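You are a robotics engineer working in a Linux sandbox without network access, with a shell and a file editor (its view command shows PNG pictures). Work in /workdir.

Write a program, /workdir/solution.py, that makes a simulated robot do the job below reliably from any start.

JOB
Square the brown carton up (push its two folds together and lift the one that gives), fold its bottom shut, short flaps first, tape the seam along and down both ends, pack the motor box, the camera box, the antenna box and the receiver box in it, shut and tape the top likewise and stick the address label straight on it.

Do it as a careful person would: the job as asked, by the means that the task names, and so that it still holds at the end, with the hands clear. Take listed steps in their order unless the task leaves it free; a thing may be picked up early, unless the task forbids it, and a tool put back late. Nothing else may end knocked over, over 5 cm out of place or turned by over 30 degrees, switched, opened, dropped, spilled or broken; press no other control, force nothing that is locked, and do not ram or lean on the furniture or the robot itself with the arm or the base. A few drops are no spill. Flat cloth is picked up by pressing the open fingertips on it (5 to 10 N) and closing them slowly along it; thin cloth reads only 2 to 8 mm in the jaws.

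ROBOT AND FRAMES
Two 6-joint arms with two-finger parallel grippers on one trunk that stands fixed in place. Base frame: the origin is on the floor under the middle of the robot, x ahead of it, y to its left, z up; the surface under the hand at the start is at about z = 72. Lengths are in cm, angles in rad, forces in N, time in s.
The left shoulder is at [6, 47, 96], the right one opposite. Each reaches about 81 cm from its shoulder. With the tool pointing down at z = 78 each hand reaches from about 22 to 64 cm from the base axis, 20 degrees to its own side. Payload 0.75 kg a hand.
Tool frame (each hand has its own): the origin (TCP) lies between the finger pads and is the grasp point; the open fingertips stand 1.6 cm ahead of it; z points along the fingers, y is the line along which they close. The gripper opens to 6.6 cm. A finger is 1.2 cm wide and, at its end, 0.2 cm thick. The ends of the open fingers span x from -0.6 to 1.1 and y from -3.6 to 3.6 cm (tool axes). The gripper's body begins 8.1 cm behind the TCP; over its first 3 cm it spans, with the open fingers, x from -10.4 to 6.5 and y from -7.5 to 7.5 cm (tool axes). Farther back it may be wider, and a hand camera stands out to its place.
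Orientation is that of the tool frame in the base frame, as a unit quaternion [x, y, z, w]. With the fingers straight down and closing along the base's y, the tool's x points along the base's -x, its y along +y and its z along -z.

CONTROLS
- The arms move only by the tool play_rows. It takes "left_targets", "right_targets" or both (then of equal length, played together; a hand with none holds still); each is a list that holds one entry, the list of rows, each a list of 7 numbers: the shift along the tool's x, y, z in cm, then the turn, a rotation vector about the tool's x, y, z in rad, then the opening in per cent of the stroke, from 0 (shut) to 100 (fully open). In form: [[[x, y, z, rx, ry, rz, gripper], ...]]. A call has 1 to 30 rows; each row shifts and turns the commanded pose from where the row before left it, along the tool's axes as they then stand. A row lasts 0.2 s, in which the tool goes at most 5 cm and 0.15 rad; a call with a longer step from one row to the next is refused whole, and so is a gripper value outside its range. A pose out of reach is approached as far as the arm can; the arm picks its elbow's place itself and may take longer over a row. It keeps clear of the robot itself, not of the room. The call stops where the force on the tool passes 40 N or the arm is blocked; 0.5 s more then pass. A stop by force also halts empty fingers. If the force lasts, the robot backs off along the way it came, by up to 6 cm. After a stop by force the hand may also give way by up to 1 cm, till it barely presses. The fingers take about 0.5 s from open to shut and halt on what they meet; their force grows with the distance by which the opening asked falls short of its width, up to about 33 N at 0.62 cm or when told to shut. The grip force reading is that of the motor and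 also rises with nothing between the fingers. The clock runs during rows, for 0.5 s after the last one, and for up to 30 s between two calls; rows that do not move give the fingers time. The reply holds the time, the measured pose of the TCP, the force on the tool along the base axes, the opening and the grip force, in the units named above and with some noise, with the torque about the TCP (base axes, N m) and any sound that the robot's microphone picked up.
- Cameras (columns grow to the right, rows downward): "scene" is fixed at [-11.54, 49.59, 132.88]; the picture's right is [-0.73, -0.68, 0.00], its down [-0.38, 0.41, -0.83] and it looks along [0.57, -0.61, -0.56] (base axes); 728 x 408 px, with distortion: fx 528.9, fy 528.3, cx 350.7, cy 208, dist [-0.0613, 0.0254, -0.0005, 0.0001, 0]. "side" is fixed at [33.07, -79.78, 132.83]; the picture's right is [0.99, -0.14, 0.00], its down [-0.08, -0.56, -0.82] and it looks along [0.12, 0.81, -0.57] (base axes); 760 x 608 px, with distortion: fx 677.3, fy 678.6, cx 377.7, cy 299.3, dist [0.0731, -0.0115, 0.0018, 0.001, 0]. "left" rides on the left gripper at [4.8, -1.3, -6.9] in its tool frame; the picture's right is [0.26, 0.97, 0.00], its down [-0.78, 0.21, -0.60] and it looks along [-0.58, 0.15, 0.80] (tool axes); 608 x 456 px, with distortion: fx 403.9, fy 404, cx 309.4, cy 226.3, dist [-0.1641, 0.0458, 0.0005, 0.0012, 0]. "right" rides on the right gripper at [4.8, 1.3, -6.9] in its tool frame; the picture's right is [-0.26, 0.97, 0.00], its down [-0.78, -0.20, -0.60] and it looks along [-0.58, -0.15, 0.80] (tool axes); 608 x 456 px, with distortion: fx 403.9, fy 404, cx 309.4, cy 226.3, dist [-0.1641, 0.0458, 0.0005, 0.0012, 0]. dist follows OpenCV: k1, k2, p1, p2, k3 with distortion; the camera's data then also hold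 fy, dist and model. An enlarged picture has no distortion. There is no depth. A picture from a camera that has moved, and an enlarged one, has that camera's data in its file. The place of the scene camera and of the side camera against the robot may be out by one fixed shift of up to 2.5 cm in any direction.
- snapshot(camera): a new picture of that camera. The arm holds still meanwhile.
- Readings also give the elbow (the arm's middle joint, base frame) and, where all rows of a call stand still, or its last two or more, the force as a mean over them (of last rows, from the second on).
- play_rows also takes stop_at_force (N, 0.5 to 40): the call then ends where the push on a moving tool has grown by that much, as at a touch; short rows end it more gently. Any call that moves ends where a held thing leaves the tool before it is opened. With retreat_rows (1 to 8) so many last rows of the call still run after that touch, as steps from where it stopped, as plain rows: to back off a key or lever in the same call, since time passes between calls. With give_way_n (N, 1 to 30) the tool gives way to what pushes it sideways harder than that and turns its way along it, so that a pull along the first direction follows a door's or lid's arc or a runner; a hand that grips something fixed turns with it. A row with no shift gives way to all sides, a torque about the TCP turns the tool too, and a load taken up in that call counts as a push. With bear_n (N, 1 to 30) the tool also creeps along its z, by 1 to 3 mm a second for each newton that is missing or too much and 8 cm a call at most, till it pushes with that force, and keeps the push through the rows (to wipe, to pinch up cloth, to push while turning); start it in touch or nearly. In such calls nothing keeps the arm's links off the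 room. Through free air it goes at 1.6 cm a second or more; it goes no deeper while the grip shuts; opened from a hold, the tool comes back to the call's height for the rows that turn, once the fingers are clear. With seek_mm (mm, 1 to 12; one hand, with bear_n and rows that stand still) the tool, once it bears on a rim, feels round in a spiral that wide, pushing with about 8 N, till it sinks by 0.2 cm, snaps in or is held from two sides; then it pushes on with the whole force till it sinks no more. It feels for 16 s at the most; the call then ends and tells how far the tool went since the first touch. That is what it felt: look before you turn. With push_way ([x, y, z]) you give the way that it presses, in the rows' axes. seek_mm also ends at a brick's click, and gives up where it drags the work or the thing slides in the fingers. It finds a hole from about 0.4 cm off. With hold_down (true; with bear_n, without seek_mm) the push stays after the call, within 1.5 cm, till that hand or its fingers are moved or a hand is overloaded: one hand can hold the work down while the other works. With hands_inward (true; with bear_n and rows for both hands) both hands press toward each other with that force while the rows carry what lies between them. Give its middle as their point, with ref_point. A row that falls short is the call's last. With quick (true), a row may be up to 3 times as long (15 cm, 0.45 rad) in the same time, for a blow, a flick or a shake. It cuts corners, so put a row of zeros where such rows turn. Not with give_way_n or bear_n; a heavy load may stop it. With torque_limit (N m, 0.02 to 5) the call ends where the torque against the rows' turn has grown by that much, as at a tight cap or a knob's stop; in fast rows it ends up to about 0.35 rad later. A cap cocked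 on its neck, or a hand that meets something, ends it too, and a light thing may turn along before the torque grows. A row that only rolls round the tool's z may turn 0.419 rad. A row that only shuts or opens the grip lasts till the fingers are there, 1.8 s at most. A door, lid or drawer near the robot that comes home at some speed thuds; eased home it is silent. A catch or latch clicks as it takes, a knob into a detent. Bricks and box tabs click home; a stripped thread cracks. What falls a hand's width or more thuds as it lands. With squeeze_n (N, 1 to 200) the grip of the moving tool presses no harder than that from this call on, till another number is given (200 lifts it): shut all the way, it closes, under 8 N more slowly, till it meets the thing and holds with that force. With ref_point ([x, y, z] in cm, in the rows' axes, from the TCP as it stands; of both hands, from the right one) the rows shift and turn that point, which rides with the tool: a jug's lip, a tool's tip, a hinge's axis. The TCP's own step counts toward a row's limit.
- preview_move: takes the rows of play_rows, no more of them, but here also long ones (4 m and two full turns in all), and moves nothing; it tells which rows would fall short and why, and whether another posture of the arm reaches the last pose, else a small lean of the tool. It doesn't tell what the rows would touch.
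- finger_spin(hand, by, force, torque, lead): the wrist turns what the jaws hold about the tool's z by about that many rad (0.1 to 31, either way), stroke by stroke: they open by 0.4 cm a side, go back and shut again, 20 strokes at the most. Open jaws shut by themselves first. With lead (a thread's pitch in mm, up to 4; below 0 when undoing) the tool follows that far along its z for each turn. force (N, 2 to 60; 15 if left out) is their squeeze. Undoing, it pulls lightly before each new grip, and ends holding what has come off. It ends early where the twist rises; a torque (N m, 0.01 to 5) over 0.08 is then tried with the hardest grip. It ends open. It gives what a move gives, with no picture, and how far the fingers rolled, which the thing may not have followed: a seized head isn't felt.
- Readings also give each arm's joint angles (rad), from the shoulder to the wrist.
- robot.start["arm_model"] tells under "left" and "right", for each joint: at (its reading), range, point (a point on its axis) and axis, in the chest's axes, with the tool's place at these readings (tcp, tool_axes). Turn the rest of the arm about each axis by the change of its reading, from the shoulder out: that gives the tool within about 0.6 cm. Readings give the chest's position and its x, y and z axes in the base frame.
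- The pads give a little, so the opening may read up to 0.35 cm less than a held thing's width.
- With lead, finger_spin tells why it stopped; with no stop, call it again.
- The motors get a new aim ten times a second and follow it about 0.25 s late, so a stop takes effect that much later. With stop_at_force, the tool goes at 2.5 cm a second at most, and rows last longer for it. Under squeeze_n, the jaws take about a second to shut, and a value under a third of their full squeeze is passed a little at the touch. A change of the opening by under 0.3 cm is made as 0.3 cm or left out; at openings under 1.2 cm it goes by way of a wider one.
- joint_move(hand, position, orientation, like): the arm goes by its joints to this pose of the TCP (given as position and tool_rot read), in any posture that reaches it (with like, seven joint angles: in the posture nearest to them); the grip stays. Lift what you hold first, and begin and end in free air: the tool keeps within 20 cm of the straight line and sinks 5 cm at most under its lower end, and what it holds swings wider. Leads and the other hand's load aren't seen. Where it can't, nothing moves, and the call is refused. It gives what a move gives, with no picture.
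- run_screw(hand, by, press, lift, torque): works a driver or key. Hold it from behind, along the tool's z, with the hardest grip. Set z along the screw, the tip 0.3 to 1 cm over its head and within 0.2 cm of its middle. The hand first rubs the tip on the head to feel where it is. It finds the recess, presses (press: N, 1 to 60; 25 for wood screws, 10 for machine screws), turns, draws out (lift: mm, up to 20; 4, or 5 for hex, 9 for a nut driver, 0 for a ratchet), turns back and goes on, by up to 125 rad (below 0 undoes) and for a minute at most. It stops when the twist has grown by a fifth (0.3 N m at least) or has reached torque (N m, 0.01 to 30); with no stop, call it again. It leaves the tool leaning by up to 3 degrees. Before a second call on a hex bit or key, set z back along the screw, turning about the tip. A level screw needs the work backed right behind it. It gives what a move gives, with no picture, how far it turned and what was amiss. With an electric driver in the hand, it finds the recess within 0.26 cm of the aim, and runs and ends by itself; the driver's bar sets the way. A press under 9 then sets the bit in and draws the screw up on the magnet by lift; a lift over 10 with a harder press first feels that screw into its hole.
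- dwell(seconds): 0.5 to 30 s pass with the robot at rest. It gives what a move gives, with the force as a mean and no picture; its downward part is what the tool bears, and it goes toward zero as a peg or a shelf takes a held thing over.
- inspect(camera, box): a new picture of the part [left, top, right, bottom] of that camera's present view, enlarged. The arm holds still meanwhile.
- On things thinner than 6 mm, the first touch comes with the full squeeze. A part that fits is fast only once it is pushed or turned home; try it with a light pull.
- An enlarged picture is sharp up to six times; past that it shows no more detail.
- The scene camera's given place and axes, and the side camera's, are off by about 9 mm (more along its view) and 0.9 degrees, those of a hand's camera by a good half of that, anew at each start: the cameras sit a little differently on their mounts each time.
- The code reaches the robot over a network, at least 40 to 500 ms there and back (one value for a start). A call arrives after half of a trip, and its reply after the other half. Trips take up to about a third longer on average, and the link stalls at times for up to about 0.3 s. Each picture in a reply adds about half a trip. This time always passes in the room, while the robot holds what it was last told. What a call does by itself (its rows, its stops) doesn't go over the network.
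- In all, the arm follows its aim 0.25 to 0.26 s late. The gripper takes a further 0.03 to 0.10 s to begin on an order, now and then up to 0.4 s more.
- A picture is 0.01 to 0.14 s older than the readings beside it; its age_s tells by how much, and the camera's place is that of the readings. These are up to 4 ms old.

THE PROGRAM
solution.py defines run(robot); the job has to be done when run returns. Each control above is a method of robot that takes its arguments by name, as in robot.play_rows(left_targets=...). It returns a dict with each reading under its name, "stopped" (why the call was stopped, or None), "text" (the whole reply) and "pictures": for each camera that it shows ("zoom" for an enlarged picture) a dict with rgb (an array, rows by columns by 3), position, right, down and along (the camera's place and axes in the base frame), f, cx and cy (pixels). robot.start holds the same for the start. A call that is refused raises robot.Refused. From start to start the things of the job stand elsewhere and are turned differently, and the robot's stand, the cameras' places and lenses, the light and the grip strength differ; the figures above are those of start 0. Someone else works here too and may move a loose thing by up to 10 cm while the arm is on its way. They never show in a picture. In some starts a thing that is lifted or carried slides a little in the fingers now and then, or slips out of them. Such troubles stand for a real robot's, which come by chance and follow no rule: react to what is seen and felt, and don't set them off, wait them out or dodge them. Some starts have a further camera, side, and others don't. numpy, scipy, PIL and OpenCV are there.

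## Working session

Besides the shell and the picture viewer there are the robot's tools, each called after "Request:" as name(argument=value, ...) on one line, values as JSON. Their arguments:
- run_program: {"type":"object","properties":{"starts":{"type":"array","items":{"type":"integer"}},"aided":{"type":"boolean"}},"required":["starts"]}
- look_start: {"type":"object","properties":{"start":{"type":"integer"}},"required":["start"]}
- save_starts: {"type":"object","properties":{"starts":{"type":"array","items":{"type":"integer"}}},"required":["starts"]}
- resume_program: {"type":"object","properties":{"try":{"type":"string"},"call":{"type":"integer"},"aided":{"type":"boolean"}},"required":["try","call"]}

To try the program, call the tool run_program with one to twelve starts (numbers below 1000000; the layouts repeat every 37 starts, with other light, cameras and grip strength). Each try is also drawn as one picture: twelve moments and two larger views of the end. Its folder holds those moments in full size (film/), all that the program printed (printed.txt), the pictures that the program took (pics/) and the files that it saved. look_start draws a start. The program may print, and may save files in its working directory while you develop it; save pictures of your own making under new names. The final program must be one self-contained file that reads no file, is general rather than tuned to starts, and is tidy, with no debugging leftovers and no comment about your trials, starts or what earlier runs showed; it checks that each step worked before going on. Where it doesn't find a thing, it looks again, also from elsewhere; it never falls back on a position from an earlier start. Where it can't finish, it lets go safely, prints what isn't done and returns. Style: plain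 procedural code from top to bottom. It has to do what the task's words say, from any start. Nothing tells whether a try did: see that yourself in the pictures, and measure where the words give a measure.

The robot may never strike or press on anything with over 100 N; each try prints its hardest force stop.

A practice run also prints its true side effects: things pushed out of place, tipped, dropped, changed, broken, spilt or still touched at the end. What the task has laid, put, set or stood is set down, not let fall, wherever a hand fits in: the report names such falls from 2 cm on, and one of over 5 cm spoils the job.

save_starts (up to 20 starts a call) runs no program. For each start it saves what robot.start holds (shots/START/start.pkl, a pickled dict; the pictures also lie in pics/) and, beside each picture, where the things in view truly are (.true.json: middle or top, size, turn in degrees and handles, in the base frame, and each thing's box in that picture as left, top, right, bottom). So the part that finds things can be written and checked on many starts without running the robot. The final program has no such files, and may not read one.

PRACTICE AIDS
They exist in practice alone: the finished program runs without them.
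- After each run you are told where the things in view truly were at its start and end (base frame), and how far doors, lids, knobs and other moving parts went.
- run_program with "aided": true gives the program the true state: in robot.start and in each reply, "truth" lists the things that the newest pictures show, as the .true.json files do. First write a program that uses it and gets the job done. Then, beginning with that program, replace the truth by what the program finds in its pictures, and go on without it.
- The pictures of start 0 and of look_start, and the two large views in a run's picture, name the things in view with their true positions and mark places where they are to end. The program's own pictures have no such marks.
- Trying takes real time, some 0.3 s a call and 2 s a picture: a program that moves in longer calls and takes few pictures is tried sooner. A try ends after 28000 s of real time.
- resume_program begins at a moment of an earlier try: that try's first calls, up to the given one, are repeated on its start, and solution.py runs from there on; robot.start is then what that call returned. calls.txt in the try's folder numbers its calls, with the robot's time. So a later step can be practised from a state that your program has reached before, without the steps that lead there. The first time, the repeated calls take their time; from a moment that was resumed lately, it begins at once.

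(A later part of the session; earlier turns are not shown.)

```bash
cd /workdir && wc -l src/*.py dev/*.py | tail -70 && cat src/1_core.py
```

```text
    46 dev/ba.py
    47 dev/ba2.py
    19 dev/ba3.py
     7 dev/base.py
    28 dev/camfit.py
    64 dev/design.py
    26 dev/e1.py
    14 dev/e10.py
    16 dev/e11.py
     9 dev/e12.py
    21 dev/e13.py
    23 dev/e14.py
     7 dev/e15.py
    12 dev/e16.py
    18 dev/e17.py
    22 dev/e18.py
    18 dev/e19.py
    20 dev/e2.py
    30 dev/e20.py
    23 dev/e21.py
    31 dev/e22.py
    20 dev/e23.py
    17 dev/e24.py
    20 dev/e25.py
    20 dev/e26.py
    12 dev/e27.py
    13 dev/e28.py
    15 dev/e29.py
    14 dev/e3.py
    24 dev/e30.py
    30 dev/e31.py
    12 dev/e32.py
    20 dev/e33.py
    20 dev/e34.py
    23 dev/e35.py
    11 dev/e36.py
    15 dev/e37.py
    19 dev/e4.py
    18 dev/e5.py
    12 dev/e6.py
    18 dev/e7.py
    20 dev/e8.py
    17 dev/e9.py
    30 dev/geo.py
    68 dev/harness.py
    18 dev/kp.py
    26 dev/lay.py
    12 dev/ld.py
   112 dev/lib0.py
   292 dev/lib1.py
     4 dev/m1.py
     6 dev/m2.py
     6 dev/m3.py
    32 dev/mock.py
    17 dev/mont.py
    12 dev/plot.py
    14 dev/sv.py
    11 dev/t1.py
    11 dev/t10.py
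    28 dev/t2.py
    26 dev/t3.py
    24 dev/t4.py
    14 dev/t5.py
     9 dev/t6.py
    19 dev/t7.py
    11 dev/t8.py
    23 dev/t9.py
     1 dev/views.py
    23 dev/vw.py
  2968 total
"""Put up a flat carton, tape its bottom, pack four boxes, tape its top and label it.

Lengths are in cm and forces in N. A hand's pose is (place of the fingertips, tool axes as columns).
On the carton, u runs along the seam toward the right hand and v across it, away from the robot.
"""
import itertools
import re
from functools import partial

import cv2
import numpy as np
from scipy.optimize import least_squares, minimize
from scipy.spatial import cKDTree
from scipy.spatial.transform import Rotation

HANDS = ("left", "right")
OTHER = {"left": "right", "right": "left"}
SIDE = {"left": -1.0, "right": 1.0}
X, Y, Z = np.eye(3)
NONE = np.zeros(3)

TABLE = 72.0
DECK, DECK_FRONT = 83.3, 20.0
OPEN, TIP = 6.6, 1.6
UPPER_ARM, FOREARM, HAND_LENGTH, KINK = 30.58, 30.0, 21.58, 0.1962
LOWEST = np.array([-1.5, -1.815, 0.035, -3.054, -1.833, -3.054])
HIGHEST = np.array([1.8, 1.222, 3.107, 3.054, 2.199, 3.054])
STIFFNESS = np.array([66, 250, 290, 25, 100, 5]) * 100.0
FRICTION = np.array([0.0015, 0.0115, 0.0095, 0.004, 0.005, 0.003])
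FLANGE = np.array([[0.0, 0, 1], [0, 1, 0], [-1, 0, 0]])
REST = np.array([0.25, -0.35, 1.9, 0.0, 1.3, 0.25])

LINK = {}    # the robot and its last reply
ARM = {}     # for each hand: its aim, its calibration and what it holds
WORLD = {}   # for each thing: the blocks (middle, axes, half sizes) that the arms keep clear of
JOB = {}     # where the things were last seen and how far the work has got


class Trouble(Exception):
    """A step did not go as planned."""


# ---------------------------------------------------------------- geometry

def vec(*values):
    return np.array(values, float)


def unit(v):
    return v / np.linalg.norm(v)


def norm(v):
    return float(np.linalg.norm(v))


def sin(degrees):
    return np.sin(np.radians(degrees))


def cos(degrees):
    return np.cos(np.radians(degrees))


def heading(degrees):
    return vec(cos(degrees), sin(degrees), 0)


def bearing(v):
    return float(np.degrees(np.arctan2(v[1], v[0])))


def wrap(degrees, period=360):
    return (degrees + period / 2) % period - period / 2


def turn(axis, degrees):
    return cv2.Rodrigues(unit(axis) * np.radians(degrees))[0]


def turn_of(axes):
    return Rotation.from_matrix(axes).as_rotvec()


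def frame(along, closing):
    """Tool axes with the fingers pointing `along` and closing about the way of `closing`."""
    z = unit(along)
    y = unit(closing - z * (closing @ z))
    return np.column_stack([np.cross(y, z), y, z])


def block(middle, axes, size):
    return np.asarray(middle, float), axes, np.asarray(size, float) / 2


def corners(part):
    middle, axes, half = part
    return middle + (np.array(list(itertools.product((-1, 1), repeat=3))) * half) @ axes.T


def skin(low, high, step=1.3):
    """Points on the faces of an upright block."""
    lines = [np.linspace(a, b, int((b - a) / step) + 2) for a, b in zip(low, high)]
    points = np.stack(np.meshgrid(*lines), -1).reshape(-1, 3)
    return points[(np.isclose(points, low) | np.isclose(points, high)).any(1)]


def distance(points, part):
    middle, axes, half = part
    beyond = np.abs((points - middle) @ axes) - half
    return np.linalg.norm(np.maximum(beyond, 0), axis=-1) + np.minimum(beyond.max(-1), 0)


# ---------------------------------------------------------------- the arms

def shoulder(hand):
    return vec(6, -47 * SIDE[hand], 96)


def about(axis, angle):
    return cv2.Rodrigues(axis * angle)[0]


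def chain(hand, q):
    """The fingertips, the tool's axes, and a point and the axis of each joint."""
    s, base = SIDE[hand], shoulder(hand)
    waist = about(Z, s * q[0])
    elbow = base + waist @ about(Y, q[1] + KINK) @ Z * UPPER_ARM
    forearm = waist @ about(Y, q[1] + q[2] - np.pi / 2)
    wrist = elbow + FOREARM * forearm[:, 0]
    rolled = forearm @ about(X, s * q[3])
    flange = rolled @ about(Y, q[4]) @ about(X, s * q[5])
    points = np.array([base, base, elbow, wrist, wrist, wrist])
    axes = np.array([s * Z, waist[:, 1], waist[:, 1], s * forearm[:, 0], rolled[:, 1], s * flange[:, 0]])
    return wrist + HAND_LENGTH * flange[:, 0], flange @ FLANGE, points, axes


def forward(hand, q):
    return chain(hand, q)[:2]


def levers(hand, q, point=NONE):
    """How a point of the tool moves and how the tool turns with each joint."""
    tip, tool, points, axes = chain(hand, q)
    return np.cross(axes, tip + tool @ point - points).T, axes.T


def inverse(hand, tip, tool, near=None):
    """Joint angles for a pose, or None where it lies out of reach or past a joint's limit."""
    s = SIDE[hand]
    wrist = tip - HAND_LENGTH * tool[:, 2] - shoulder(hand)
    reach, radius = norm(wrist), np.hypot(wrist[0], wrist[1])
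    if not 10 < reach < UPPER_ARM + FOREARM - 0.4:
        return None
    waist = np.arctan2(wrist[1], wrist[0])
    lift = np.arctan2(radius, wrist[2]) - np.arccos((UPPER_ARM**2 + reach**2 - FOREARM**2) / (2 * UPPER_ARM * reach))
    dip = np.arctan2(UPPER_ARM * np.cos(lift) - wrist[2], radius - UPPER_ARM * np.sin(lift))
    m = (about(Z, waist) @ about(Y, dip)).T @ tool @ FLANGE.T
    q = vec(s * waist, lift - KINK, dip - lift + KINK + np.pi / 2, s * np.arctan2(m[1, 0], -m[2, 0]),
            np.arccos(np.clip(m[0, 0], -1, 1)), s * np.arctan2(m[0, 1], m[0, 2]))
    jumps = near is not None and np.abs(q - near).max() > 1.2
    return None if jumps or (q < LOWEST + 0.05).any() or (q > HIGHEST - 0.05).any() else q


def ease(hand, q):
    """How far a posture stays from the limits of reach, of the joints and of a straight wrist."""
    stretch = UPPER_ARM + FOREARM - norm(chain(hand, q)[2][3] - shoulder(hand))
    return min((q - LOWEST).min(), (HIGHEST - q).min(), q[4] - 0.1, stretch / 10)


def effort(q0, q1):
    return norm((q1 - q0) * (1, 1, 1, 0.4, 0.4, 0.25))


def read_pose(hand):
    reply = LINK["reply"]
    tool = Rotation.from_quat(reply[hand + "_tool_rot"]).as_matrix()
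    return np.array(reply[hand + "_position"]) + TIP * tool[:, 2], tool


def read_joints(hand):
    return np.array(LINK["reply"][hand + "_joint angles"])[[0, 1, 3, 4, 5, 6]]


def joints(hand):
    return read_joints(hand) + ARM[hand]["offset"]


def pose(hand):
    return forward(hand, joints(hand))


def aim(hand):
    return forward(hand, ARM[hand]["q"])


def width(hand):
    return LINK["reply"][hand + "_width"]


def lag(hand):
    return ARM[hand]["q"] - joints(hand)


def connect(robot):
    LINK.update(robot=robot, reply=robot.start, heard=[])
    WORLD["table"] = [block((0, 0, TABLE - 20), np.eye(3), (400, 400, 40))]
    WORLD["deck"] = [block((DECK_FRONT - 25, 0, DECK - 10), np.eye(3), (50, 130, 20))]
    for hand in HANDS:
        ARM[hand] = dict(offset=np.zeros(6), mount=np.zeros(6), bias=np.zeros(6), friction=FRICTION.copy(), trails=[],
                         opening=min(width(hand), OPEN), load=None, point=NONE)
        anchor(hand)


def anchor(hand):
    """After a stop the robot takes the measured pose for its aim; follow suit."""
    ARM[hand].update(sent=read_pose(hand), q=joints(hand), way=np.zeros(6), trim=np.zeros(6), push=NONE)


# ---------------------------------------------------------------- keeping clear

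def hand_shape(hand, opening):
    """The convex parts of a hand as points in the tool's axes, from the fingertips."""
    fingers = [np.array([(x * min(0.55 + 0.33 * d, 2.9), s * (opening / 2 + y), -d)
                         for d in np.arange(0, 9.4, 0.77) for x in (-1, 0, 1) for y in (0.05 * d, min(0.2 + 0.4 * d, 2.55))])
               for s in (-1, 1)]
    lens = 1.3 * SIDE[hand]
    return fingers + [skin((-2, -7.5, -11.9), (2, 7.5, -9.3), 1.6), skin((3.5, lens - 1.2, -10.6), (6.5, lens + 1.2, -8.9)),
                      skin((-12, -2.3, -15.6), (-6.5, 2.3, -10.9), 1.9), skin((-4.3, -3, -23), (2, 3, -11), 2.5)]


SHAPES = {}
LIMB = skin((-2.5, -2.8, -3), (2.5, 2.8, 30), 3)


def body(hand, q, opening):
    """The convex parts of an arm, with what it holds, as points in the base frame."""
    key = hand, round(opening * 4) / 4
    if key not in SHAPES:
        SHAPES[key] = hand_shape(*key)
    tip, tool, points, axes = chain(hand, q)
    load = ARM[hand]["load"]
    parts = [tip + part @ tool.T for part in SHAPES[key]] + [points[2] + LIMB @ frame(points[3] - points[2], axes[1]).T]
    return parts if load is None else parts + [tip + load @ tool.T]


def gap(points, but=()):
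    """The least distance from points to the table, the robot's deck and the things, but for those named."""
    parts = [part for name, parts in WORLD.items() if name not in but for part in parts]
    return min(distance(points, part).min() for part in parts)


def room(hand, q, opening, but=()):
    return gap(np.vstack(body(hand, q, opening)), but)


def above(tip, tool, rise):
    """A pose on the way out from a pose: half upward, half backward."""
    return tip + rise * unit(Z - tool[:, 2]), tool


def clearance(hand, poses, opening, but):
    """The least room that a hand has in some poses; far below zero where it cannot take one of them."""
    qs = [inverse(hand, tip, tool) for tip, tool in poses]
    if any(q is None or ease(hand, q) < 0.06 for q in qs) or np.abs(np.diff(qs, axis=0)).max(initial=0) > 1:
        return -99.0
    if min(part[:, 2].min() for part in body(hand, qs[0], opening)[2:]) < TABLE + 0.7:
        return -99.0
    return min(room(hand, q, opening, (*but, "table")) for q in qs)


def apart(qs, openings):
    left, right = (np.vstack(body(hand, qs[hand], openings[hand])) for hand in HANDS)
    return min(cKDTree(left).query(right, distance_upper_bound=9)[0].min(), 9)


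def between(hand, q0, q1, step=4.4, swing=0.13):
    """Postures on the way from q0 to q1, with no more than one row between any two."""
    count = 1
    while True:
        qs = [q0 + (q1 - q0) * k / count for k in range(count + 1)]
        poses = [forward(hand, q) for q in qs]
        worst = max(max(norm(a[0] - b[0]) / step, norm(a[1] - b[1]) / 1.414 / swing) for a, b in zip(poses, poses[1:]))
        if worst <= 1:
            return qs[1:]
        count = int(count * worst) + 1


def detours(hand, q):
    """Postures that lie above a posture, or back from it."""
    tip, tool = forward(hand, q)
    home = unit((shoulder(hand) - tip) * (1, 1, 0))
    shifts = [7 * Z, 5 * Z - 6 * tool[:, 2], 14 * Z, 12 * Z + 10 * home, 22 * Z + 8 * home]
    found = [inverse(hand, tip + shift, tool, q) for shift in shifts]
    return [q] + [other for other in found if other is not None]


def route(hand, goal, opening, around=None):
    """A free way from the present aim to a posture; `around` is where the other arm stands, if it counts."""
    start, other = ARM[hand]["q"], OTHER[hand]
    wide = max(opening, ARM[hand]["opening"])

    def clearance(q):
        gap = 9 if around is None else apart({hand: q, other: around[0]}, {hand: wide, other: around[1]})
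        return min(room(hand, q, wide), gap - 1)

    ends = [(forward(hand, q)[0], clearance(q) - 0.4) for q in (start, goal)]
    legs = {}

    def free(q):
        tip = forward(hand, q)[0]
        return clearance(q) >= min([2.2] + [gap + 0.2 * norm(tip - place) for place, gap in ends])

    def leg(a, b):
        key = a.tobytes(), b.tobytes()
        if key not in legs:
            qs = between(hand, a, b) if norm(a - b) > 1e-6 else []
            legs[key] = qs if all(free(q) for q in qs[1::2] + qs[::2]) else None
        return legs[key]

    ways = []
    for a, b in itertools.product(detours(hand, start), detours(hand, goal)):
        high = (a + b) / 2 - vec(0, 0.45, 0.1, 0, 0, 0)
        ways += [[start, a, b, goal], [start, a, high, b, goal], [start, a, REST, b, goal]]
    for way in sorted(ways, key=lambda way: sum(map(effort, way, way[1:]))):
        if all(leg(a, b) is not None for a, b in zip(way, way[1:])):
            return [q for a, b in zip(way, way[1:]) for q in leg(a, b)] or [goal]
    return None


# ---------------------------------------------------------------- moving

def row(hand, q, opening, push):
    """The next row of play_rows, led ahead by the joints' friction and by the force that is wanted."""
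    arm = ARM[hand]
    arm["way"] = np.clip(arm["way"] + (q - arm["q"]) / 0.002, -1, 1)
    lead = arm["bias"] + arm["trim"] + arm["friction"] * arm["way"] + levers(hand, q, arm["point"])[0].T @ push / STIFFNESS
    tip, tool = forward(hand, q - arm["offset"] + lead)
    was_tip, was_tool = arm["sent"]
    shift = was_tool.T @ (tip - TIP * tool[:, 2] - was_tip + TIP * was_tool[:, 2])
    swing = turn_of(was_tool.T @ tool)
    share = min(1, 4.95 / max(norm(shift), 1e-6), 0.149 / max(norm(swing), 1e-6))
    tool = was_tool @ cv2.Rodrigues(share * swing)[0]
    tip = was_tip - TIP * was_tool[:, 2] + was_tool @ shift * share + TIP * tool[:, 2]
    arm.update(q=q, opening=opening, push=push, sent=(tip, tool))
    return [float(x) for x in (*share * shift, *share * swing, np.clip(opening / OPEN, 0, 1) * 100)]


def play(tracks):
    """Play lists of (joint angles, opening, force) for one or both hands."""
    count = max(len(track) for track in tracks.values())
    tracks = {hand: tracks.get(hand) or [(ARM[hand]["q"], ARM[hand]["opening"], ARM[hand]["push"])] for hand in HANDS}
    done = repeats = 0
    while done < count:
        steps = range(done, min(done + 30, count))
        rows = {hand + "_targets": [[row(hand, *track[min(k, len(track) - 1)]) for k in steps]] for hand, track in tracks.items()}
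        reply = LINK["reply"] = LINK["robot"].play_rows(**rows)
        LINK["heard"] += [line for line in reply["text"].split("\n") if line.startswith("heard")]
        short = [hand for hand in HANDS if any(key.startswith(hand + " hand out of reach") for key in reply)]
        for hand in HANDS if reply["stopped"] else short:
            anchor(hand)
        if short:
            raise Trouble(f"the {short[0]} hand fell short of its way")
        if not reply["stopped"]:
            done += len(steps)
            continue
        carrying = any(ARM[hand]["load"] is not None and hand in reply["stopped"] for hand in HANDS)
        at = re.search(r"row (\d+)", reply["stopped"])
        repeats += 1
        if "held thing" not in reply["stopped"] or carrying or not at or repeats > 5:
            raise Trouble(reply["stopped"])
        done += int(at[1]) - 1


def straight(hand, q, targets, counts):
    """Rows along straight lines through targets (tip, tool, opening, force), or None where one is out of reach."""
    track = []
    for (tip0, tool0, _, push0), (tip1, tool1, opening, push1), count in zip(targets, targets[1:], counts):
        swing = turn_of(tool0.T @ tool1)
        for k in np.arange(1, count + 1) / count:
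            q = inverse(hand, tip0 + (tip1 - tip0) * k, tool0 @ cv2.Rodrigues(swing * k)[0], q)
            if q is None:
                return None
            track.append((q, opening, push0 + (push1 - push0) * k))
    return track


def at(tip=None, tool=None, opening=None, push=None):
    """A target; what is left out stays as it is."""
    return tip, tool, opening, push


def move(*stages, speed=3.0, swing=0.11):
    """Go straight through stages, each a target for one or both hands, at so many cm and rad a row."""
    hands = [hand for hand in HANDS if any(hand in stage for stage in stages)]
    targets = {hand: [(*aim(hand), ARM[hand]["opening"], ARM[hand]["push"])] for hand in hands}
    counts = []
    for stage in stages:
        most = 0
        for hand in hands:
            old = targets[hand][-1]
            new = tuple(was if wanted is None else wanted for was, wanted in zip(old, stage.get(hand, at())))
            targets[hand].append(new)
            most = max(most, norm(new[0] - old[0]) / speed, norm(turn_of(old[1].T @ new[1])) / swing, norm(new[3] - old[3]) / 3)
        counts.append(int(most) + 1)
    tracks = {hand: straight(hand, ARM[hand]["q"], targets[hand], counts) for hand in hands}
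    if any(track is None for track in tracks.values()):
        raise Trouble("a straight move leaves the arm's reach")
    play(tracks)


def go(hand, *target, speed=3.0, swing=0.11, **named):
    move({hand: at(*target, **named)}, speed=speed, swing=swing)


def shift(hand, by, **named):
    go(hand, aim(hand)[0] + by, **named)


def grip(hand, opening, rows=3):
    move(*[{hand: at(opening=opening)}] * rows)


def learn(hand):
    """Update the model of how far each joint trails its command, from a move in free air."""
    arm = ARM[hand]
    trail = lag(hand) + arm["bias"] + arm["friction"] * arm["way"]
    arm["trails"] = arm["trails"][-39:] + [(arm["way"].copy(), trail)]
    ways, trails = (np.array(column) for column in zip(*arm["trails"]))
    for j in range(6):
        good = (np.abs(ways[:, j]) > 0.99) & (np.abs(trails[:, j]) < 0.06)
        terms = np.vstack([np.column_stack([np.ones(good.sum()), ways[good, j]]), 0.8 * np.eye(2)])
        bias, friction = np.linalg.lstsq(terms, np.r_[trails[good, j], 0, 0.8 * FRICTION[j]], rcond=None)[0]
        arm["bias"][j], arm["friction"][j] = bias, max(friction, 0.4 * FRICTION[j])


def travel(goals):
    """Bring hands through free air to postures; goals maps a hand to (joint angles, opening)."""
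    if any(q is None for q, _ in goals.values()):
        raise Trouble("a pose is out of reach")
    now = {hand: (ARM[hand]["q"], ARM[hand]["opening"]) for hand in HANDS}
    plans = []
    if len(goals) == 2:
        ways = {hand: route(hand, *goals[hand]) for hand in HANDS}
        if all(ways.values()):
            need = min([3.5] + [apart(*({hand: end[hand][i] for hand in HANDS} for i in (0, 1))) - 0.5 for end in (now, goals)])
            openings = {hand: goals[hand][1] for hand in HANDS}
            steps = range(max(len(way) for way in ways.values()))
            if all(apart({hand: way[min(k, len(way) - 1)] for hand, way in ways.items()}, openings) >= need for k in steps):
                plans = [ways]
    for order in itertools.permutations(goals):
        if not plans:
            places = dict(now)
            for hand in order:
                plans.append({hand: route(hand, *goals[hand], places[OTHER[hand]])})
                places[hand] = goals[hand]
            plans = plans if all(way for plan in plans for way in plan.values()) else []
    if not plans:
        raise Trouble("no free way for the arms")
    for ways in plans:
        tracks = {}
        for hand, way in ways.items():
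            ARM[hand]["trim"] = np.zeros(6)
            before = way[-2] if len(way) > 1 else ARM[hand]["q"]
            tracks[hand] = [(q, goals[hand][1], NONE) for q in way[:-1] + [0.3 * before + 0.7 * way[-1], way[-1]]]
        play(tracks)
        for hand in ways:
            if norm(pose(hand)[0] - aim(hand)[0]) > 4:
                anchor(hand)
                raise Trouble(f"the {hand} hand did not get where it was sent")
            if ARM[hand]["load"] is None:
                learn(hand)


def reach(targets):
    """Travel to targets (tip, tool, opening)."""
    travel({hand: (inverse(hand, tip, tool), ARM[hand]["opening"] if opening is None else opening)
            for hand, (tip, tool, opening, _) in targets.items()})


def settle(*hands, within=0.2):
    """In free air, trim the commands till the hands stand where they are meant to."""
    for _ in range(3):
        tracks = {}
        for hand in hands:
            arm, error = ARM[hand], lag(hand)
            reaches = levers(hand, arm["q"], arm["point"])[0]
            if norm(reaches @ error) > within or np.abs(error).max() > 0.025:
                matters = (np.linalg.norm(reaches, axis=0) * np.abs(error) > within / 3) | (np.abs(error) > 0.012)
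                arm["trim"] = np.clip(arm["trim"] + 0.85 * error * matters, -0.07, 0.07)
                back = matters & (error * arm["way"] < 0)
                arm["way"] = np.where(back, 0.6 * np.sign(error), arm["way"])
                tracks[hand] = [(arm["q"], arm["opening"], arm["push"])]
        if not tracks:
            return
        play(tracks)
```

```bash
cd /workdir && cat src/2_sight.py src/3_things.py
```

```text
# ---------------------------------------------------------------- pictures

LENS = {hand: vec(4.76, 1.26 * SIDE[hand], -8.52) for hand in HANDS}
GAZE = {hand: unit(vec(-0.58, -0.15 * SIDE[hand], 0.8)) for hand in HANDS}


def picture(hand):
    """A picture of a hand's camera without distortion, with the readings that belong to it."""
    shot = LINK["robot"].snapshot(camera=hand)["pictures"][hand]
    lens = np.array([[shot["f"], 0, shot["cx"]], [0, shot.get("fy", shot["f"]), shot["cy"]], [0, 0, 1]])
    rgb = cv2.undistort(shot["rgb"], lens, np.asarray(shot.get("dist", np.zeros(5)), float))
    axes = Rotation.from_matrix(np.column_stack([shot["right"], shot["down"], shot["along"]])).as_matrix()
    view = dict(hand=hand, rgb=rgb, lens=lens, read=(read_joints(hand), np.asarray(shot["position"], float), axes),
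                arms={arm: (read_joints(arm), width(arm)) for arm in HANDS})
    place(view, ARM[hand]["offset"], ARM[hand]["mount"])
    hide_arms(view, 14 if "white" in ARM[hand] else 30)
    return view


def hide_arms(view, margin):
    parts = [body(hand, q + ARM[hand]["offset"], opening) for hand, (q, opening) in view["arms"].items()]
    own = HANDS.index(view["hand"])
    view["hidden"] = cover(view, parts[own][:2] + parts[own][7:], margin) | cover(view, parts[1 - own], margin // 2)


def place(view, offset, mount):
    """Work out where the camera truly was, given the joints' offsets and the error of its mount."""
    q, eye, axes = view["read"]
    read_tip, read_tool = forward(view["hand"], q)
    tip, tool = forward(view["hand"], q + offset)
    view["eye"] = tip + tool @ (read_tool.T @ (eye - read_tip) + mount[:3])
    view["axes"] = tool @ read_tool.T @ axes @ cv2.Rodrigues(mount[3:])[0]


def project(view, points):
    seen = (points - view["eye"]) @ view["axes"]
    return (seen / np.maximum(seen[..., 2:], 0.5)) @ view["lens"][:2].T


def rays(view, pixels):
    return np.column_stack([pixels, np.ones(len(pixels))]) @ np.linalg.inv(view["lens"]).T @ view["axes"].T


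def cover(view, shapes, margin=0, scale=1.0):
    """A mask of the pixels that convex sets of points cover."""
    mask = np.zeros([round(side * scale) for side in view["rgb"].shape[:2]], np.uint8)
    for points in shapes:
        points = points[(points - view["eye"]) @ view["axes"][:, 2] > 0.5]
        if len(points) > 2:
            pixels = np.clip((project(view, points) + 0.5) * scale - 0.5, -4000, 4000)
            cv2.fillConvexPoly(mask, cv2.convexHull(np.round(pixels * 8).astype(np.int32)), 1, shift=3)
    return cv2.dilate(mask, np.ones((2 * margin + 1,) * 2, np.uint8)) > 0 if margin else mask > 0


# ---------------------------------------------------------------- calibration

def landmarks(view):
    grey = cv2.resize(cv2.cvtColor(view["rgb"], cv2.COLOR_RGB2GRAY), None, fx=2, fy=2, interpolation=cv2.INTER_CUBIC)
    mask = cv2.resize((~view["hidden"]).astype(np.uint8), grey.shape[::-1], interpolation=cv2.INTER_NEAREST)
    marks, looks = cv2.SIFT_create(1500, contrastThreshold=0.02).detectAndCompute(grey, mask)
    if len(marks) < 2:
        return np.zeros((0, 3)), None
    pixels = (np.array([mark.pt for mark in marks]) - 0.75) / 2
    return rays(view, pixels) @ view["axes"], looks


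def crossing(eyes0, rays0, eyes1, rays1):
    """Where pairs of rays come nearest, and by what angle they miss each other."""
    rays0, rays1 = (r / np.linalg.norm(r, axis=1, keepdims=True) for r in (rays0, rays1))
    base, normal = eyes1 - eyes0, np.cross(rays0, rays1)
    square = (normal**2).sum(1) + 1e-9
    depth = (np.cross(base, rays1) * normal).sum(1) / square
    spread = np.sqrt((np.cross(base, rays0)**2).sum(1) + (np.cross(base, rays1)**2).sum(1))
    return eyes0 + rays0 * depth[:, None], (base * normal).sum(1) / spread


def pair_landmarks(views):
    """Rows of (first view, second view, ray in the first, ray in the second) for landmarks seen twice."""
    marks, pairs = [landmarks(view) for view in views], []
    for i, j in itertools.combinations(range(len(views)), 2):
        if marks[i][1] is None or marks[j][1] is None or norm(views[i]["eye"] - views[j]["eye"]) < 3:
            continue
        alike = np.array([(a.queryIdx, a.trainIdx) for a, b in cv2.BFMatcher().knnMatch(marks[i][1], marks[j][1], k=2)
                          if a.distance < 0.72 * b.distance], int).reshape(-1, 2)
        first, second = marks[i][0][alike[:, 0]], marks[j][0][alike[:, 1]]
        points, miss = crossing(views[i]["eye"], first @ views[i]["axes"].T, views[j]["eye"], second @ views[j]["axes"].T)
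        likely = (np.abs(miss) < 0.14) & (np.abs(points[:, 2] - TABLE - 10) < 35) & (points[:, 0] > 10)
        if likely.sum() >= 10:
            first, second = first[likely], second[likely]
            fits = cv2.findEssentialMat(first[:, :2], second[:, :2], np.eye(3), cv2.RANSAC, 0.999, 0.003)[1]
            if fits is not None and fits.sum() >= 10:
                kept = np.flatnonzero(fits)
                pairs += [(i, j, *first[k], *second[k]) for k in kept[::1 + len(kept) // 120]]
    return np.array(pairs).reshape(-1, 8)


def calibrate(views):
    """Find the joints' offsets and the cameras' mount errors that make all views agree.

    Returns the landmarks' places, or None where the pictures do not settle it.
    """
    pairs = pair_landmarks(views)
    if len(pairs) < 150:
        return None
    i, j = pairs[:, :2].astype(int).T
    usual = np.tile(np.r_[np.radians([0.7, 0.7, 0.9, 2.5, 2.5, 2.5]), [0.5] * 3, [0.009] * 3], 2)

    def cross(x):
        for view in views:
            errors = (x * usual).reshape(2, 2, 6)[HANDS.index(view["hand"])]
            place(view, *errors)
        eyes, axes = (np.array([view[key] for view in views]) for key in ("eye", "axes"))
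        return crossing(eyes[i], np.einsum("nij,nj->ni", axes[i], pairs[:, 2:5]), eyes[j], np.einsum("nij,nj->ni", axes[j], pairs[:, 5:]))

    x = np.zeros(24)
    for noise in (0.05, 0.02, 0.008, 0.004, 0.002, 0.0015):
        def misfit(x):
            miss = cross(x)[1] / noise
            return np.r_[np.sign(miss) * np.sqrt(np.log1p(miss**2)), x]
        x = least_squares(misfit, x, method="lm", max_nfev=150).x
    points, miss = cross(x)
    good = np.abs(miss) < 0.003
    if good.mean() < 0.6:
        return None
    for hand, (offset, mount) in zip(HANDS, (x * usual).reshape(2, 2, 6)):
        ARM[hand]["q"] = ARM[hand]["q"] + offset - ARM[hand]["offset"]
        ARM[hand].update(offset=offset, mount=mount)
    for view in views:
        hide_arms(view, 14)
    for hand in HANDS:
        shades = np.vstack([shade(view)[~view["hidden"][::2, ::2]] for view in views if view["hand"] == hand])
        ARM[hand]["white"] = np.median(shades[(shades[:, 2] > 70) & (np.hypot(*shades.T[:2]) < 0.25)], axis=0)
    return points[good]


# ---------------------------------------------------------------- matching shapes to colours

# hue, its spread either way (degrees) and the least strength, in the plane of log(red/green) and log(blue/green)
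COLOURS = dict(brown=(-55, 16, 0.23), orange=(-57, 22, 0.3), red=(-4, 20, 0.17), yellow=(-81, 14, 0.28),
               green=(-147, 26, 0.13), blue=(130, 30, 0.28))


def shade(view):
    """A half-size picture of log(red/green), log(blue/green) and brightness."""
    red, green, blue = cv2.split(cv2.resize(view["rgb"].astype(np.float32), None, fx=0.5, fy=0.5, interpolation=cv2.INTER_AREA) + 5)
    return np.dstack([np.log(red / green), np.log(blue / green), (red + green + blue) / 3])


def filled(likeness):
    """A colour's map with the print and glare filled in that lie between its patches."""
    _, patches, stats, _ = cv2.connectedComponentsWithStats((likeness > 0.2).astype(np.uint8))
    mask = (patches > 0) & (stats[patches, cv2.CC_STAT_AREA] >= 5)
    count, groups = cv2.connectedComponents(cv2.dilate(mask.astype(np.uint8), np.ones((21, 21), np.uint8)))
    inside = np.full(likeness.shape, -1, np.float32)
    for group in range(1, count):
        cv2.fillConvexPoly(inside, cv2.convexHull(np.argwhere(mask & (groups == group))[:, ::-1].astype(np.int32)), 0.6)
    return np.maximum(likeness, inside)


def tint(view, colour):
    """From -1 to 1, how much each pixel of the half-size picture has a colour; 0 where an arm hides it."""
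    if colour not in view:
        white = ARM[view["hand"]]["white"]
        a, b, light = np.moveaxis(shade(view) - white * (1, 1, 0), -1, 0)
        strength = np.hypot(a, b)
        if colour.endswith(" box"):
            likeness = filled(tint(view, colour[:-4]))
        elif colour in COLOURS:
            hue, spread, least = COLOURS[colour]
            off = np.abs(wrap(np.degrees(np.arctan2(b, a)) - hue))
            likeness = np.minimum.reduce([(spread - off) / 5, (strength / least - 1) * 3, (light - 16) / 5])
        elif colour == "white":
            likeness = np.minimum((light / white[2] - 0.85) * 5, (0.19 - strength) * 15)
        else:
            likeness = np.minimum((0.68 - light / white[2]) * 8, (0.4 - strength) * 10)
        view[colour] = (np.clip(likeness, -1, 1) * ~view["hidden"][::2, ::2]).astype(np.float32)
    return view[colour]


def agreement(views, layers):
    """The sum of the tints under coloured shapes, listed from front to back, and the number of pixels that show."""
    total = count = 0
    for view in views:
        free = ~view["hidden"][::2, ::2]
        for colour, shapes in layers:
            mask = cover(view, shapes, scale=0.5) & free
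            total, count, free = total + tint(view, colour)[mask].sum(), count + np.count_nonzero(mask), free & ~mask
    return total, count


def fit(views, model, guesses, steps, bonus=0.0):
    """The values for which a model's shapes best cover their colours, and their mean tint there.

    The bonus makes up for print and glare, which leave parts of a thing without its colour.
    """
    guesses, steps = np.atleast_2d(guesses).astype(float), np.diag(steps)
    views = [view for view in views if agreement([view], model(*guesses[0]))[1] > 40]

    def misfit(x):
        total, count = agreement(views, model(*x @ steps))
        return -total - bonus * count

    def improve(x, size):
        simplex = x + np.vstack([0 * x, size * np.eye(len(x))])
        return minimize(misfit, x, method="Nelder-Mead", options=dict(initial_simplex=simplex, xatol=0.04, fatol=np.inf, maxfev=250)).x

    best = min((improve(x, 1) for x in guesses @ np.linalg.inv(steps)), key=misfit)
    best = improve(improve(best, -0.6), 0.25) @ steps
    total, count = agreement(views, model(*best))
    return best, total / (count + 100)


def in_view(views, parts):
    """Whether the pictures between them show most of the corners of some blocks."""
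    points = np.vstack([corners(part) for part in parts])
    shown = np.zeros(len(points), bool)
    for view in views:
        columns, rows = np.clip(project(view, points) + 1, 0, np.add(view["hidden"].shape[::-1], 1)).astype(int).T
        shown |= ~np.pad(view["hidden"], 1, constant_values=True)[rows, columns]
    return shown.mean() >= 0.7


def spot(views, height, patches, middle, radius, yaws):
    """Search the plane at a height for a pattern of coloured rectangles (colour, x, y, length, width, weight).

    Returns x, y and yaw of the best place within a radius of the middle.
    """
    cell, rim = 0.5, int(max(np.hypot(abs(x) + length / 2, abs(y) + wide / 2) for _, x, y, length, wide, _ in patches) * 2) + 1
    line = np.arange(-int(radius / cell) - rim, int(radius / cell) + rim + 1) * cell
    ground = np.stack(np.meshgrid(middle[0] + line, middle[1] + line, [height], indexing="ij"), -1)[:, :, 0]
    pixels = [((project(view, ground) - 0.5) / 2).astype(np.float32) for view in views]
    maps = {}
    for colour in {patch[0] for patch in patches}:
        layers = [cv2.remap(tint(view, colour), where, None, cv2.INTER_LINEAR) for view, where in zip(views, pixels)]
        maps[colour] = sum(layers) / (sum(np.abs(layer) for layer in layers) + 0.5)
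    near = np.stack(np.meshgrid(*[np.arange(-rim, rim + 1) * cell] * 2, indexing="ij"), -1)
    outside = np.hypot(*np.meshgrid(line, line)) > radius
    found = []
    for yaw in yaws:
        local, score = near @ turn(Z, yaw)[:2, :2], 0
        for colour, x, y, length, wide, weight in patches:
            inside = (np.abs(local - (x, y)) < (length / 2, wide / 2)).all(-1).astype(np.float32)
            score = score + weight * cv2.filter2D(maps[colour], -1, inside / inside.sum())
        i, j = np.unravel_index(np.argmax(score - 99 * outside), outside.shape)
        found.append((score[i, j], *ground[i, j, :2], yaw))
    return np.array(max(found)[1:])


# ---------------------------------------------------------------- the things

BOXES = {"motor box": ("blue box", (5.2, 5.2, 4.0)), "camera box": ("yellow box", (5.6, 4.4, 3.6)),
         "antenna box": ("green box", (9.2, 3.8, 2.8)), "receiver box": ("red box", (6.6, 4.4, 2.4))}
LENGTH, BREADTH, HEIGHT, CARD = 22.74, 15.66, 10.1, 0.36
SHORT_FLAP, LONG_FLAP = 6.84, 7.6
LABEL_HEIGHT, GUN_HEIGHT = 79.5, 74.9
CIRCLE = np.array([heading(angle) for angle in range(0, 360, 20)])


def placed(x, y, z, yaw, parts):
    """Blocks given as (middle, size) in a thing's own axes, put in the base frame."""
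    axes = turn(Z, yaw)
    return [block(vec(x, y, z) + axes @ middle, axes, size) for middle, size in parts]


def find_box(name, views, middle, radius):
    """Look for a box within a radius of a point on the surface that it stands on."""
    colour, size = BOXES[name]

    def parts(x, y, yaw):
        return placed(x, y, middle[2], yaw, [(Z * size[2] / 2, size)])

    guess = spot(views, middle[2] + size[2] - 0.5, [(colour, 0, 0, *size[:2], 1), (colour, 0, 0, size[0] + 5, size[1] + 5, -1)],
                 middle, radius, range(0, 180, 10))
    guesses = [guess + (0, 0, more) for more in (0, 45, 90, 135)]
    found, quality = fit(views, lambda *x: [(colour, [corners(part) for part in parts(*x)])], guesses, (0.6, 0.6, 10), 0.3)
    if quality < 0.2 or not in_view(views, parts(*found)):
        return False
    WORLD[name], JOB[name] = parts(*found), (vec(*found[:2], middle[2]), found[2])
    return True


def flat_carton(x, y, yaw):
    return placed(x, y, TABLE, yaw, [((0, 0, 0.45), (36.3, HEIGHT, 0.9)), ((-3.7, 0, 0.2), (28.9, HEIGHT + 2 * SHORT_FLAP, 0.4)),
                                     ((-7.4, 0, 0.2), (21.5, HEIGHT + 2 * LONG_FLAP, 0.4)),
                                     ((7.4, 0, 1.1), (21.5, HEIGHT + 2 * LONG_FLAP, 0.4))])


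def find_flat_carton(views, middle, radius):
    guess = spot(views, TABLE + 0.7, [("brown", 0, 0, 36, 25, 1), ("brown", 0, 0, 42, 31, -0.5)], middle, radius, range(-160, -19, 5))
    found, quality = fit(views, lambda *x: [("brown", [corners(part) for part in flat_carton(*x)])], guess, (1, 1, 3))
    if quality < 0.75 or not in_view(views, flat_carton(*found)):
        return False
    WORLD["carton"], JOB["flat carton"] = flat_carton(*found), (vec(*found[:2], TABLE), found[2])
    return True


def carton_frame(carton):
    """The middle of the carton and its axes: along the seam, across it, and toward the flaps that are worked on."""
    u, place = heading(carton["yaw"]), vec(carton["x"], carton["y"], TABLE)
    if carton["lying"]:
        return place + BREADTH / 2 * (cos(carton["shear"]) * u + sin(carton["shear"]) * Z), np.column_stack([u, Z, np.cross(u, Z)])
    return place + Z * (HEIGHT / 2 + (0.45 if carton["under"] else LONG_FLAP)), turn(Z, carton["yaw"])


def carton_faces(carton):
    """The walls and flaps as quadrangles; a flap's angle is 0 in line with its wall and 90 when shut."""
    slant = heading(carton["shear"]) * BREADTH / 2
    folds = [X * LENGTH / 2 * a + slant * b for a, b in ((-1, -1), (1, -1), (1, 1), (-1, 1), (-1, -1))]
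    faces = []
    for a, b, (depth, angle) in zip(folds, folds[1:], [(LONG_FLAP, carton["long"]), (SHORT_FLAP, carton["short"])] * 2):
        along = unit(b - a)
        inward = vec(-along[1], along[0], 0)
        faces.append([a - Z * HEIGHT / 2, b - Z * HEIGHT / 2, b + Z * HEIGHT / 2, a + Z * HEIGHT / 2])
        for way, angle in ((Z, angle), (-Z, carton["under"])):
            hinge = way * (HEIGHT / 2 + 0.4 * max(sin(angle), 0))
            rim = hinge + depth * (way * cos(angle) + inward * sin(angle))
            faces.append([a + 0.5 * along + hinge, b - 0.5 * along + hinge, b - 0.5 * along + rim, a + 0.5 * along + rim])
    middle, axes = carton_frame(carton)
    return middle + np.array(faces) @ axes.T


def set_carton(**changes):
    """Note what is known of the carton, and keep the arms clear of it."""
    carton = JOB["carton"] = {**JOB.get("carton", {}), **changes}
    axes = turn(Z, carton["yaw"])
    local = carton_faces(carton).reshape(-1, 3) @ axes
    WORLD["carton"] = [block(axes @ (local.min(0) + local.max(0)) / 2, axes, np.ptp(local, axis=0))]


def find_carton(free, views, radius):
    """Fit the squared carton's place, and the angles named in `free`, to the pictures."""
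    names = ("x", "y", "yaw", *free)
    guess, steps = vec(*[JOB["carton"][name] for name in names]), [1.5, 1.5, 5] + [12] * len(free)
    around = [guess + np.pad((*heading(way)[:2] * radius * 0.6, yaw), (0, len(free))) for way in (0, 90, 180, 270) for yaw in (-30, 30)]
    for guesses in (guess, around):
        found, quality = fit(views, lambda *x: [("brown", carton_faces({**JOB["carton"], **dict(zip(names, x))}))], guesses, steps)
        if quality > 0.85:
            set_carton(**dict(zip(names, found)))
            return in_view(views, WORLD["carton"])
    return False


def find_label(views, middle, radius):
    """Look for the label on its feeder; its yaw points toward the feeder."""
    def parts(x, y, yaw):
        return placed(x, y, LABEL_HEIGHT, yaw, [((0, 0, 0), (9, 6, 0.05)), ((4.15, 0, -3.75), (10.9, 11.7, 7.5))])

    patches = [("white", 1.5, 0, 6, 6, 1.5), ("dark", 7.2, 0, 5, 11.5, 1), ("dark", 2, 4.5, 6, 2.6, 0.5), ("dark", 2, -4.5, 6, 2.6, 0.5)]
    guess = spot(views, LABEL_HEIGHT, patches, middle, radius, range(-50, 51, 5))
    found, quality = fit(views, lambda *x: [(colour, [corners(part)]) for colour, part in zip(("white", "dark"), parts(*x))],
                         guess, (0.6, 0.6, 4))
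    if quality < 0.45 or not in_view(views, parts(*found)[:1]):
        return False
    WORLD["label"], WORLD["feeder"] = parts(*found)[:1], placed(*found[:2], LABEL_HEIGHT, found[2], [((3.8, 0, -3.75), (12, 11.8, 7.5))])
    JOB["label"] = vec(*found[:2], LABEL_HEIGHT), found[2]
    return True


def gun_layers(origin, axes):
    """The tape gun's coloured parts, seen from the side of its red hub; its x runs from the handle to the roller."""
    def drum(radius, low, high):
        return origin + np.vstack([vec(3.85, 1, z) + radius * CIRCLE for z in (low, high)]) @ axes.T

    handle = corners(block(origin + axes @ vec(-8.55, -1.6, 0), axes, (12.6, 2.1, 3.4)))
    return [("red", [drum(3.55, 2.4, 2.5), handle]), ("orange", [drum(5.4, -2.4, 2.4)])]


def gun_parts(origin, axes):
    parts = [((-8.5, -1.6, 0), (12.8, 2.2, 3.6)), ((3.85, 1, 0), (10.7, 6, 5.8)), ((3.85, 1, 0), (6, 10.7, 5.8)), ((11.4, -3.2, 0), (8.6, 6.1, 5.8))]
    return [block(origin + axes @ middle, axes, size) for middle, size in parts]


def find_gun(views, middle, radius):
    patches = [("red", 3.85, 1, 5, 5, 1), ("red", -8.5, -1.6, 12, 2, 1), ("orange", 3.85, 1, 11, 11, 1.5), ("red", -8.5, -1.6, 14, 7, -1)]
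    guess = spot(views, TABLE + 5, patches, middle, radius, range(-60, 61, 5))
    (x, y, yaw), quality = fit(views, lambda x, y, yaw: gun_layers(vec(x, y, GUN_HEIGHT), turn(Z, yaw)), guess, (0.6, 0.6, 3), 0.2)
    parts = gun_parts(vec(x, y, GUN_HEIGHT), turn(Z, yaw))
    if quality < 0.4 or not in_view(views, parts[:2]):
        return False
    WORLD["gun"], JOB["gun"] = parts, (vec(x, y, GUN_HEIGHT), yaw)
    return True


def find_leaflet(points):
    """The tall leaflet at the back, as a block behind the leaning plane that holds the most landmarks."""
    points = np.array([point for point in points if point[0] > 55 and abs(point[1] + 15) < 45 and gap(point[None]) > 1.8]).reshape(-1, 3)
    planes = []
    for yaw in range(-40, 41, 2):
        depths = points @ turn(Z, yaw) @ turn(Y, 20) @ X
        planes += [(np.sum(np.abs(depths - depth) < 0.6), yaw, depth) for depth in depths[::10]]
    count, yaw, depth = max(planes, default=(0, 0, 0))
    if count < 40:
        return block((80, -15, TABLE), np.eye(3), (36, 70, 56))
    axes = turn(Z, yaw) @ turn(Y, 20)
    local = points @ axes
    left = np.percentile(local[np.abs(local[:, 0] - depth) < 0.6, 1], 95) + 3
    foot = (TABLE - depth * axes[2, 0]) / axes[2, 2]
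    return block(axes @ vec(depth + 10, left - 23, foot + 13), axes, (20, 46, 32))
```

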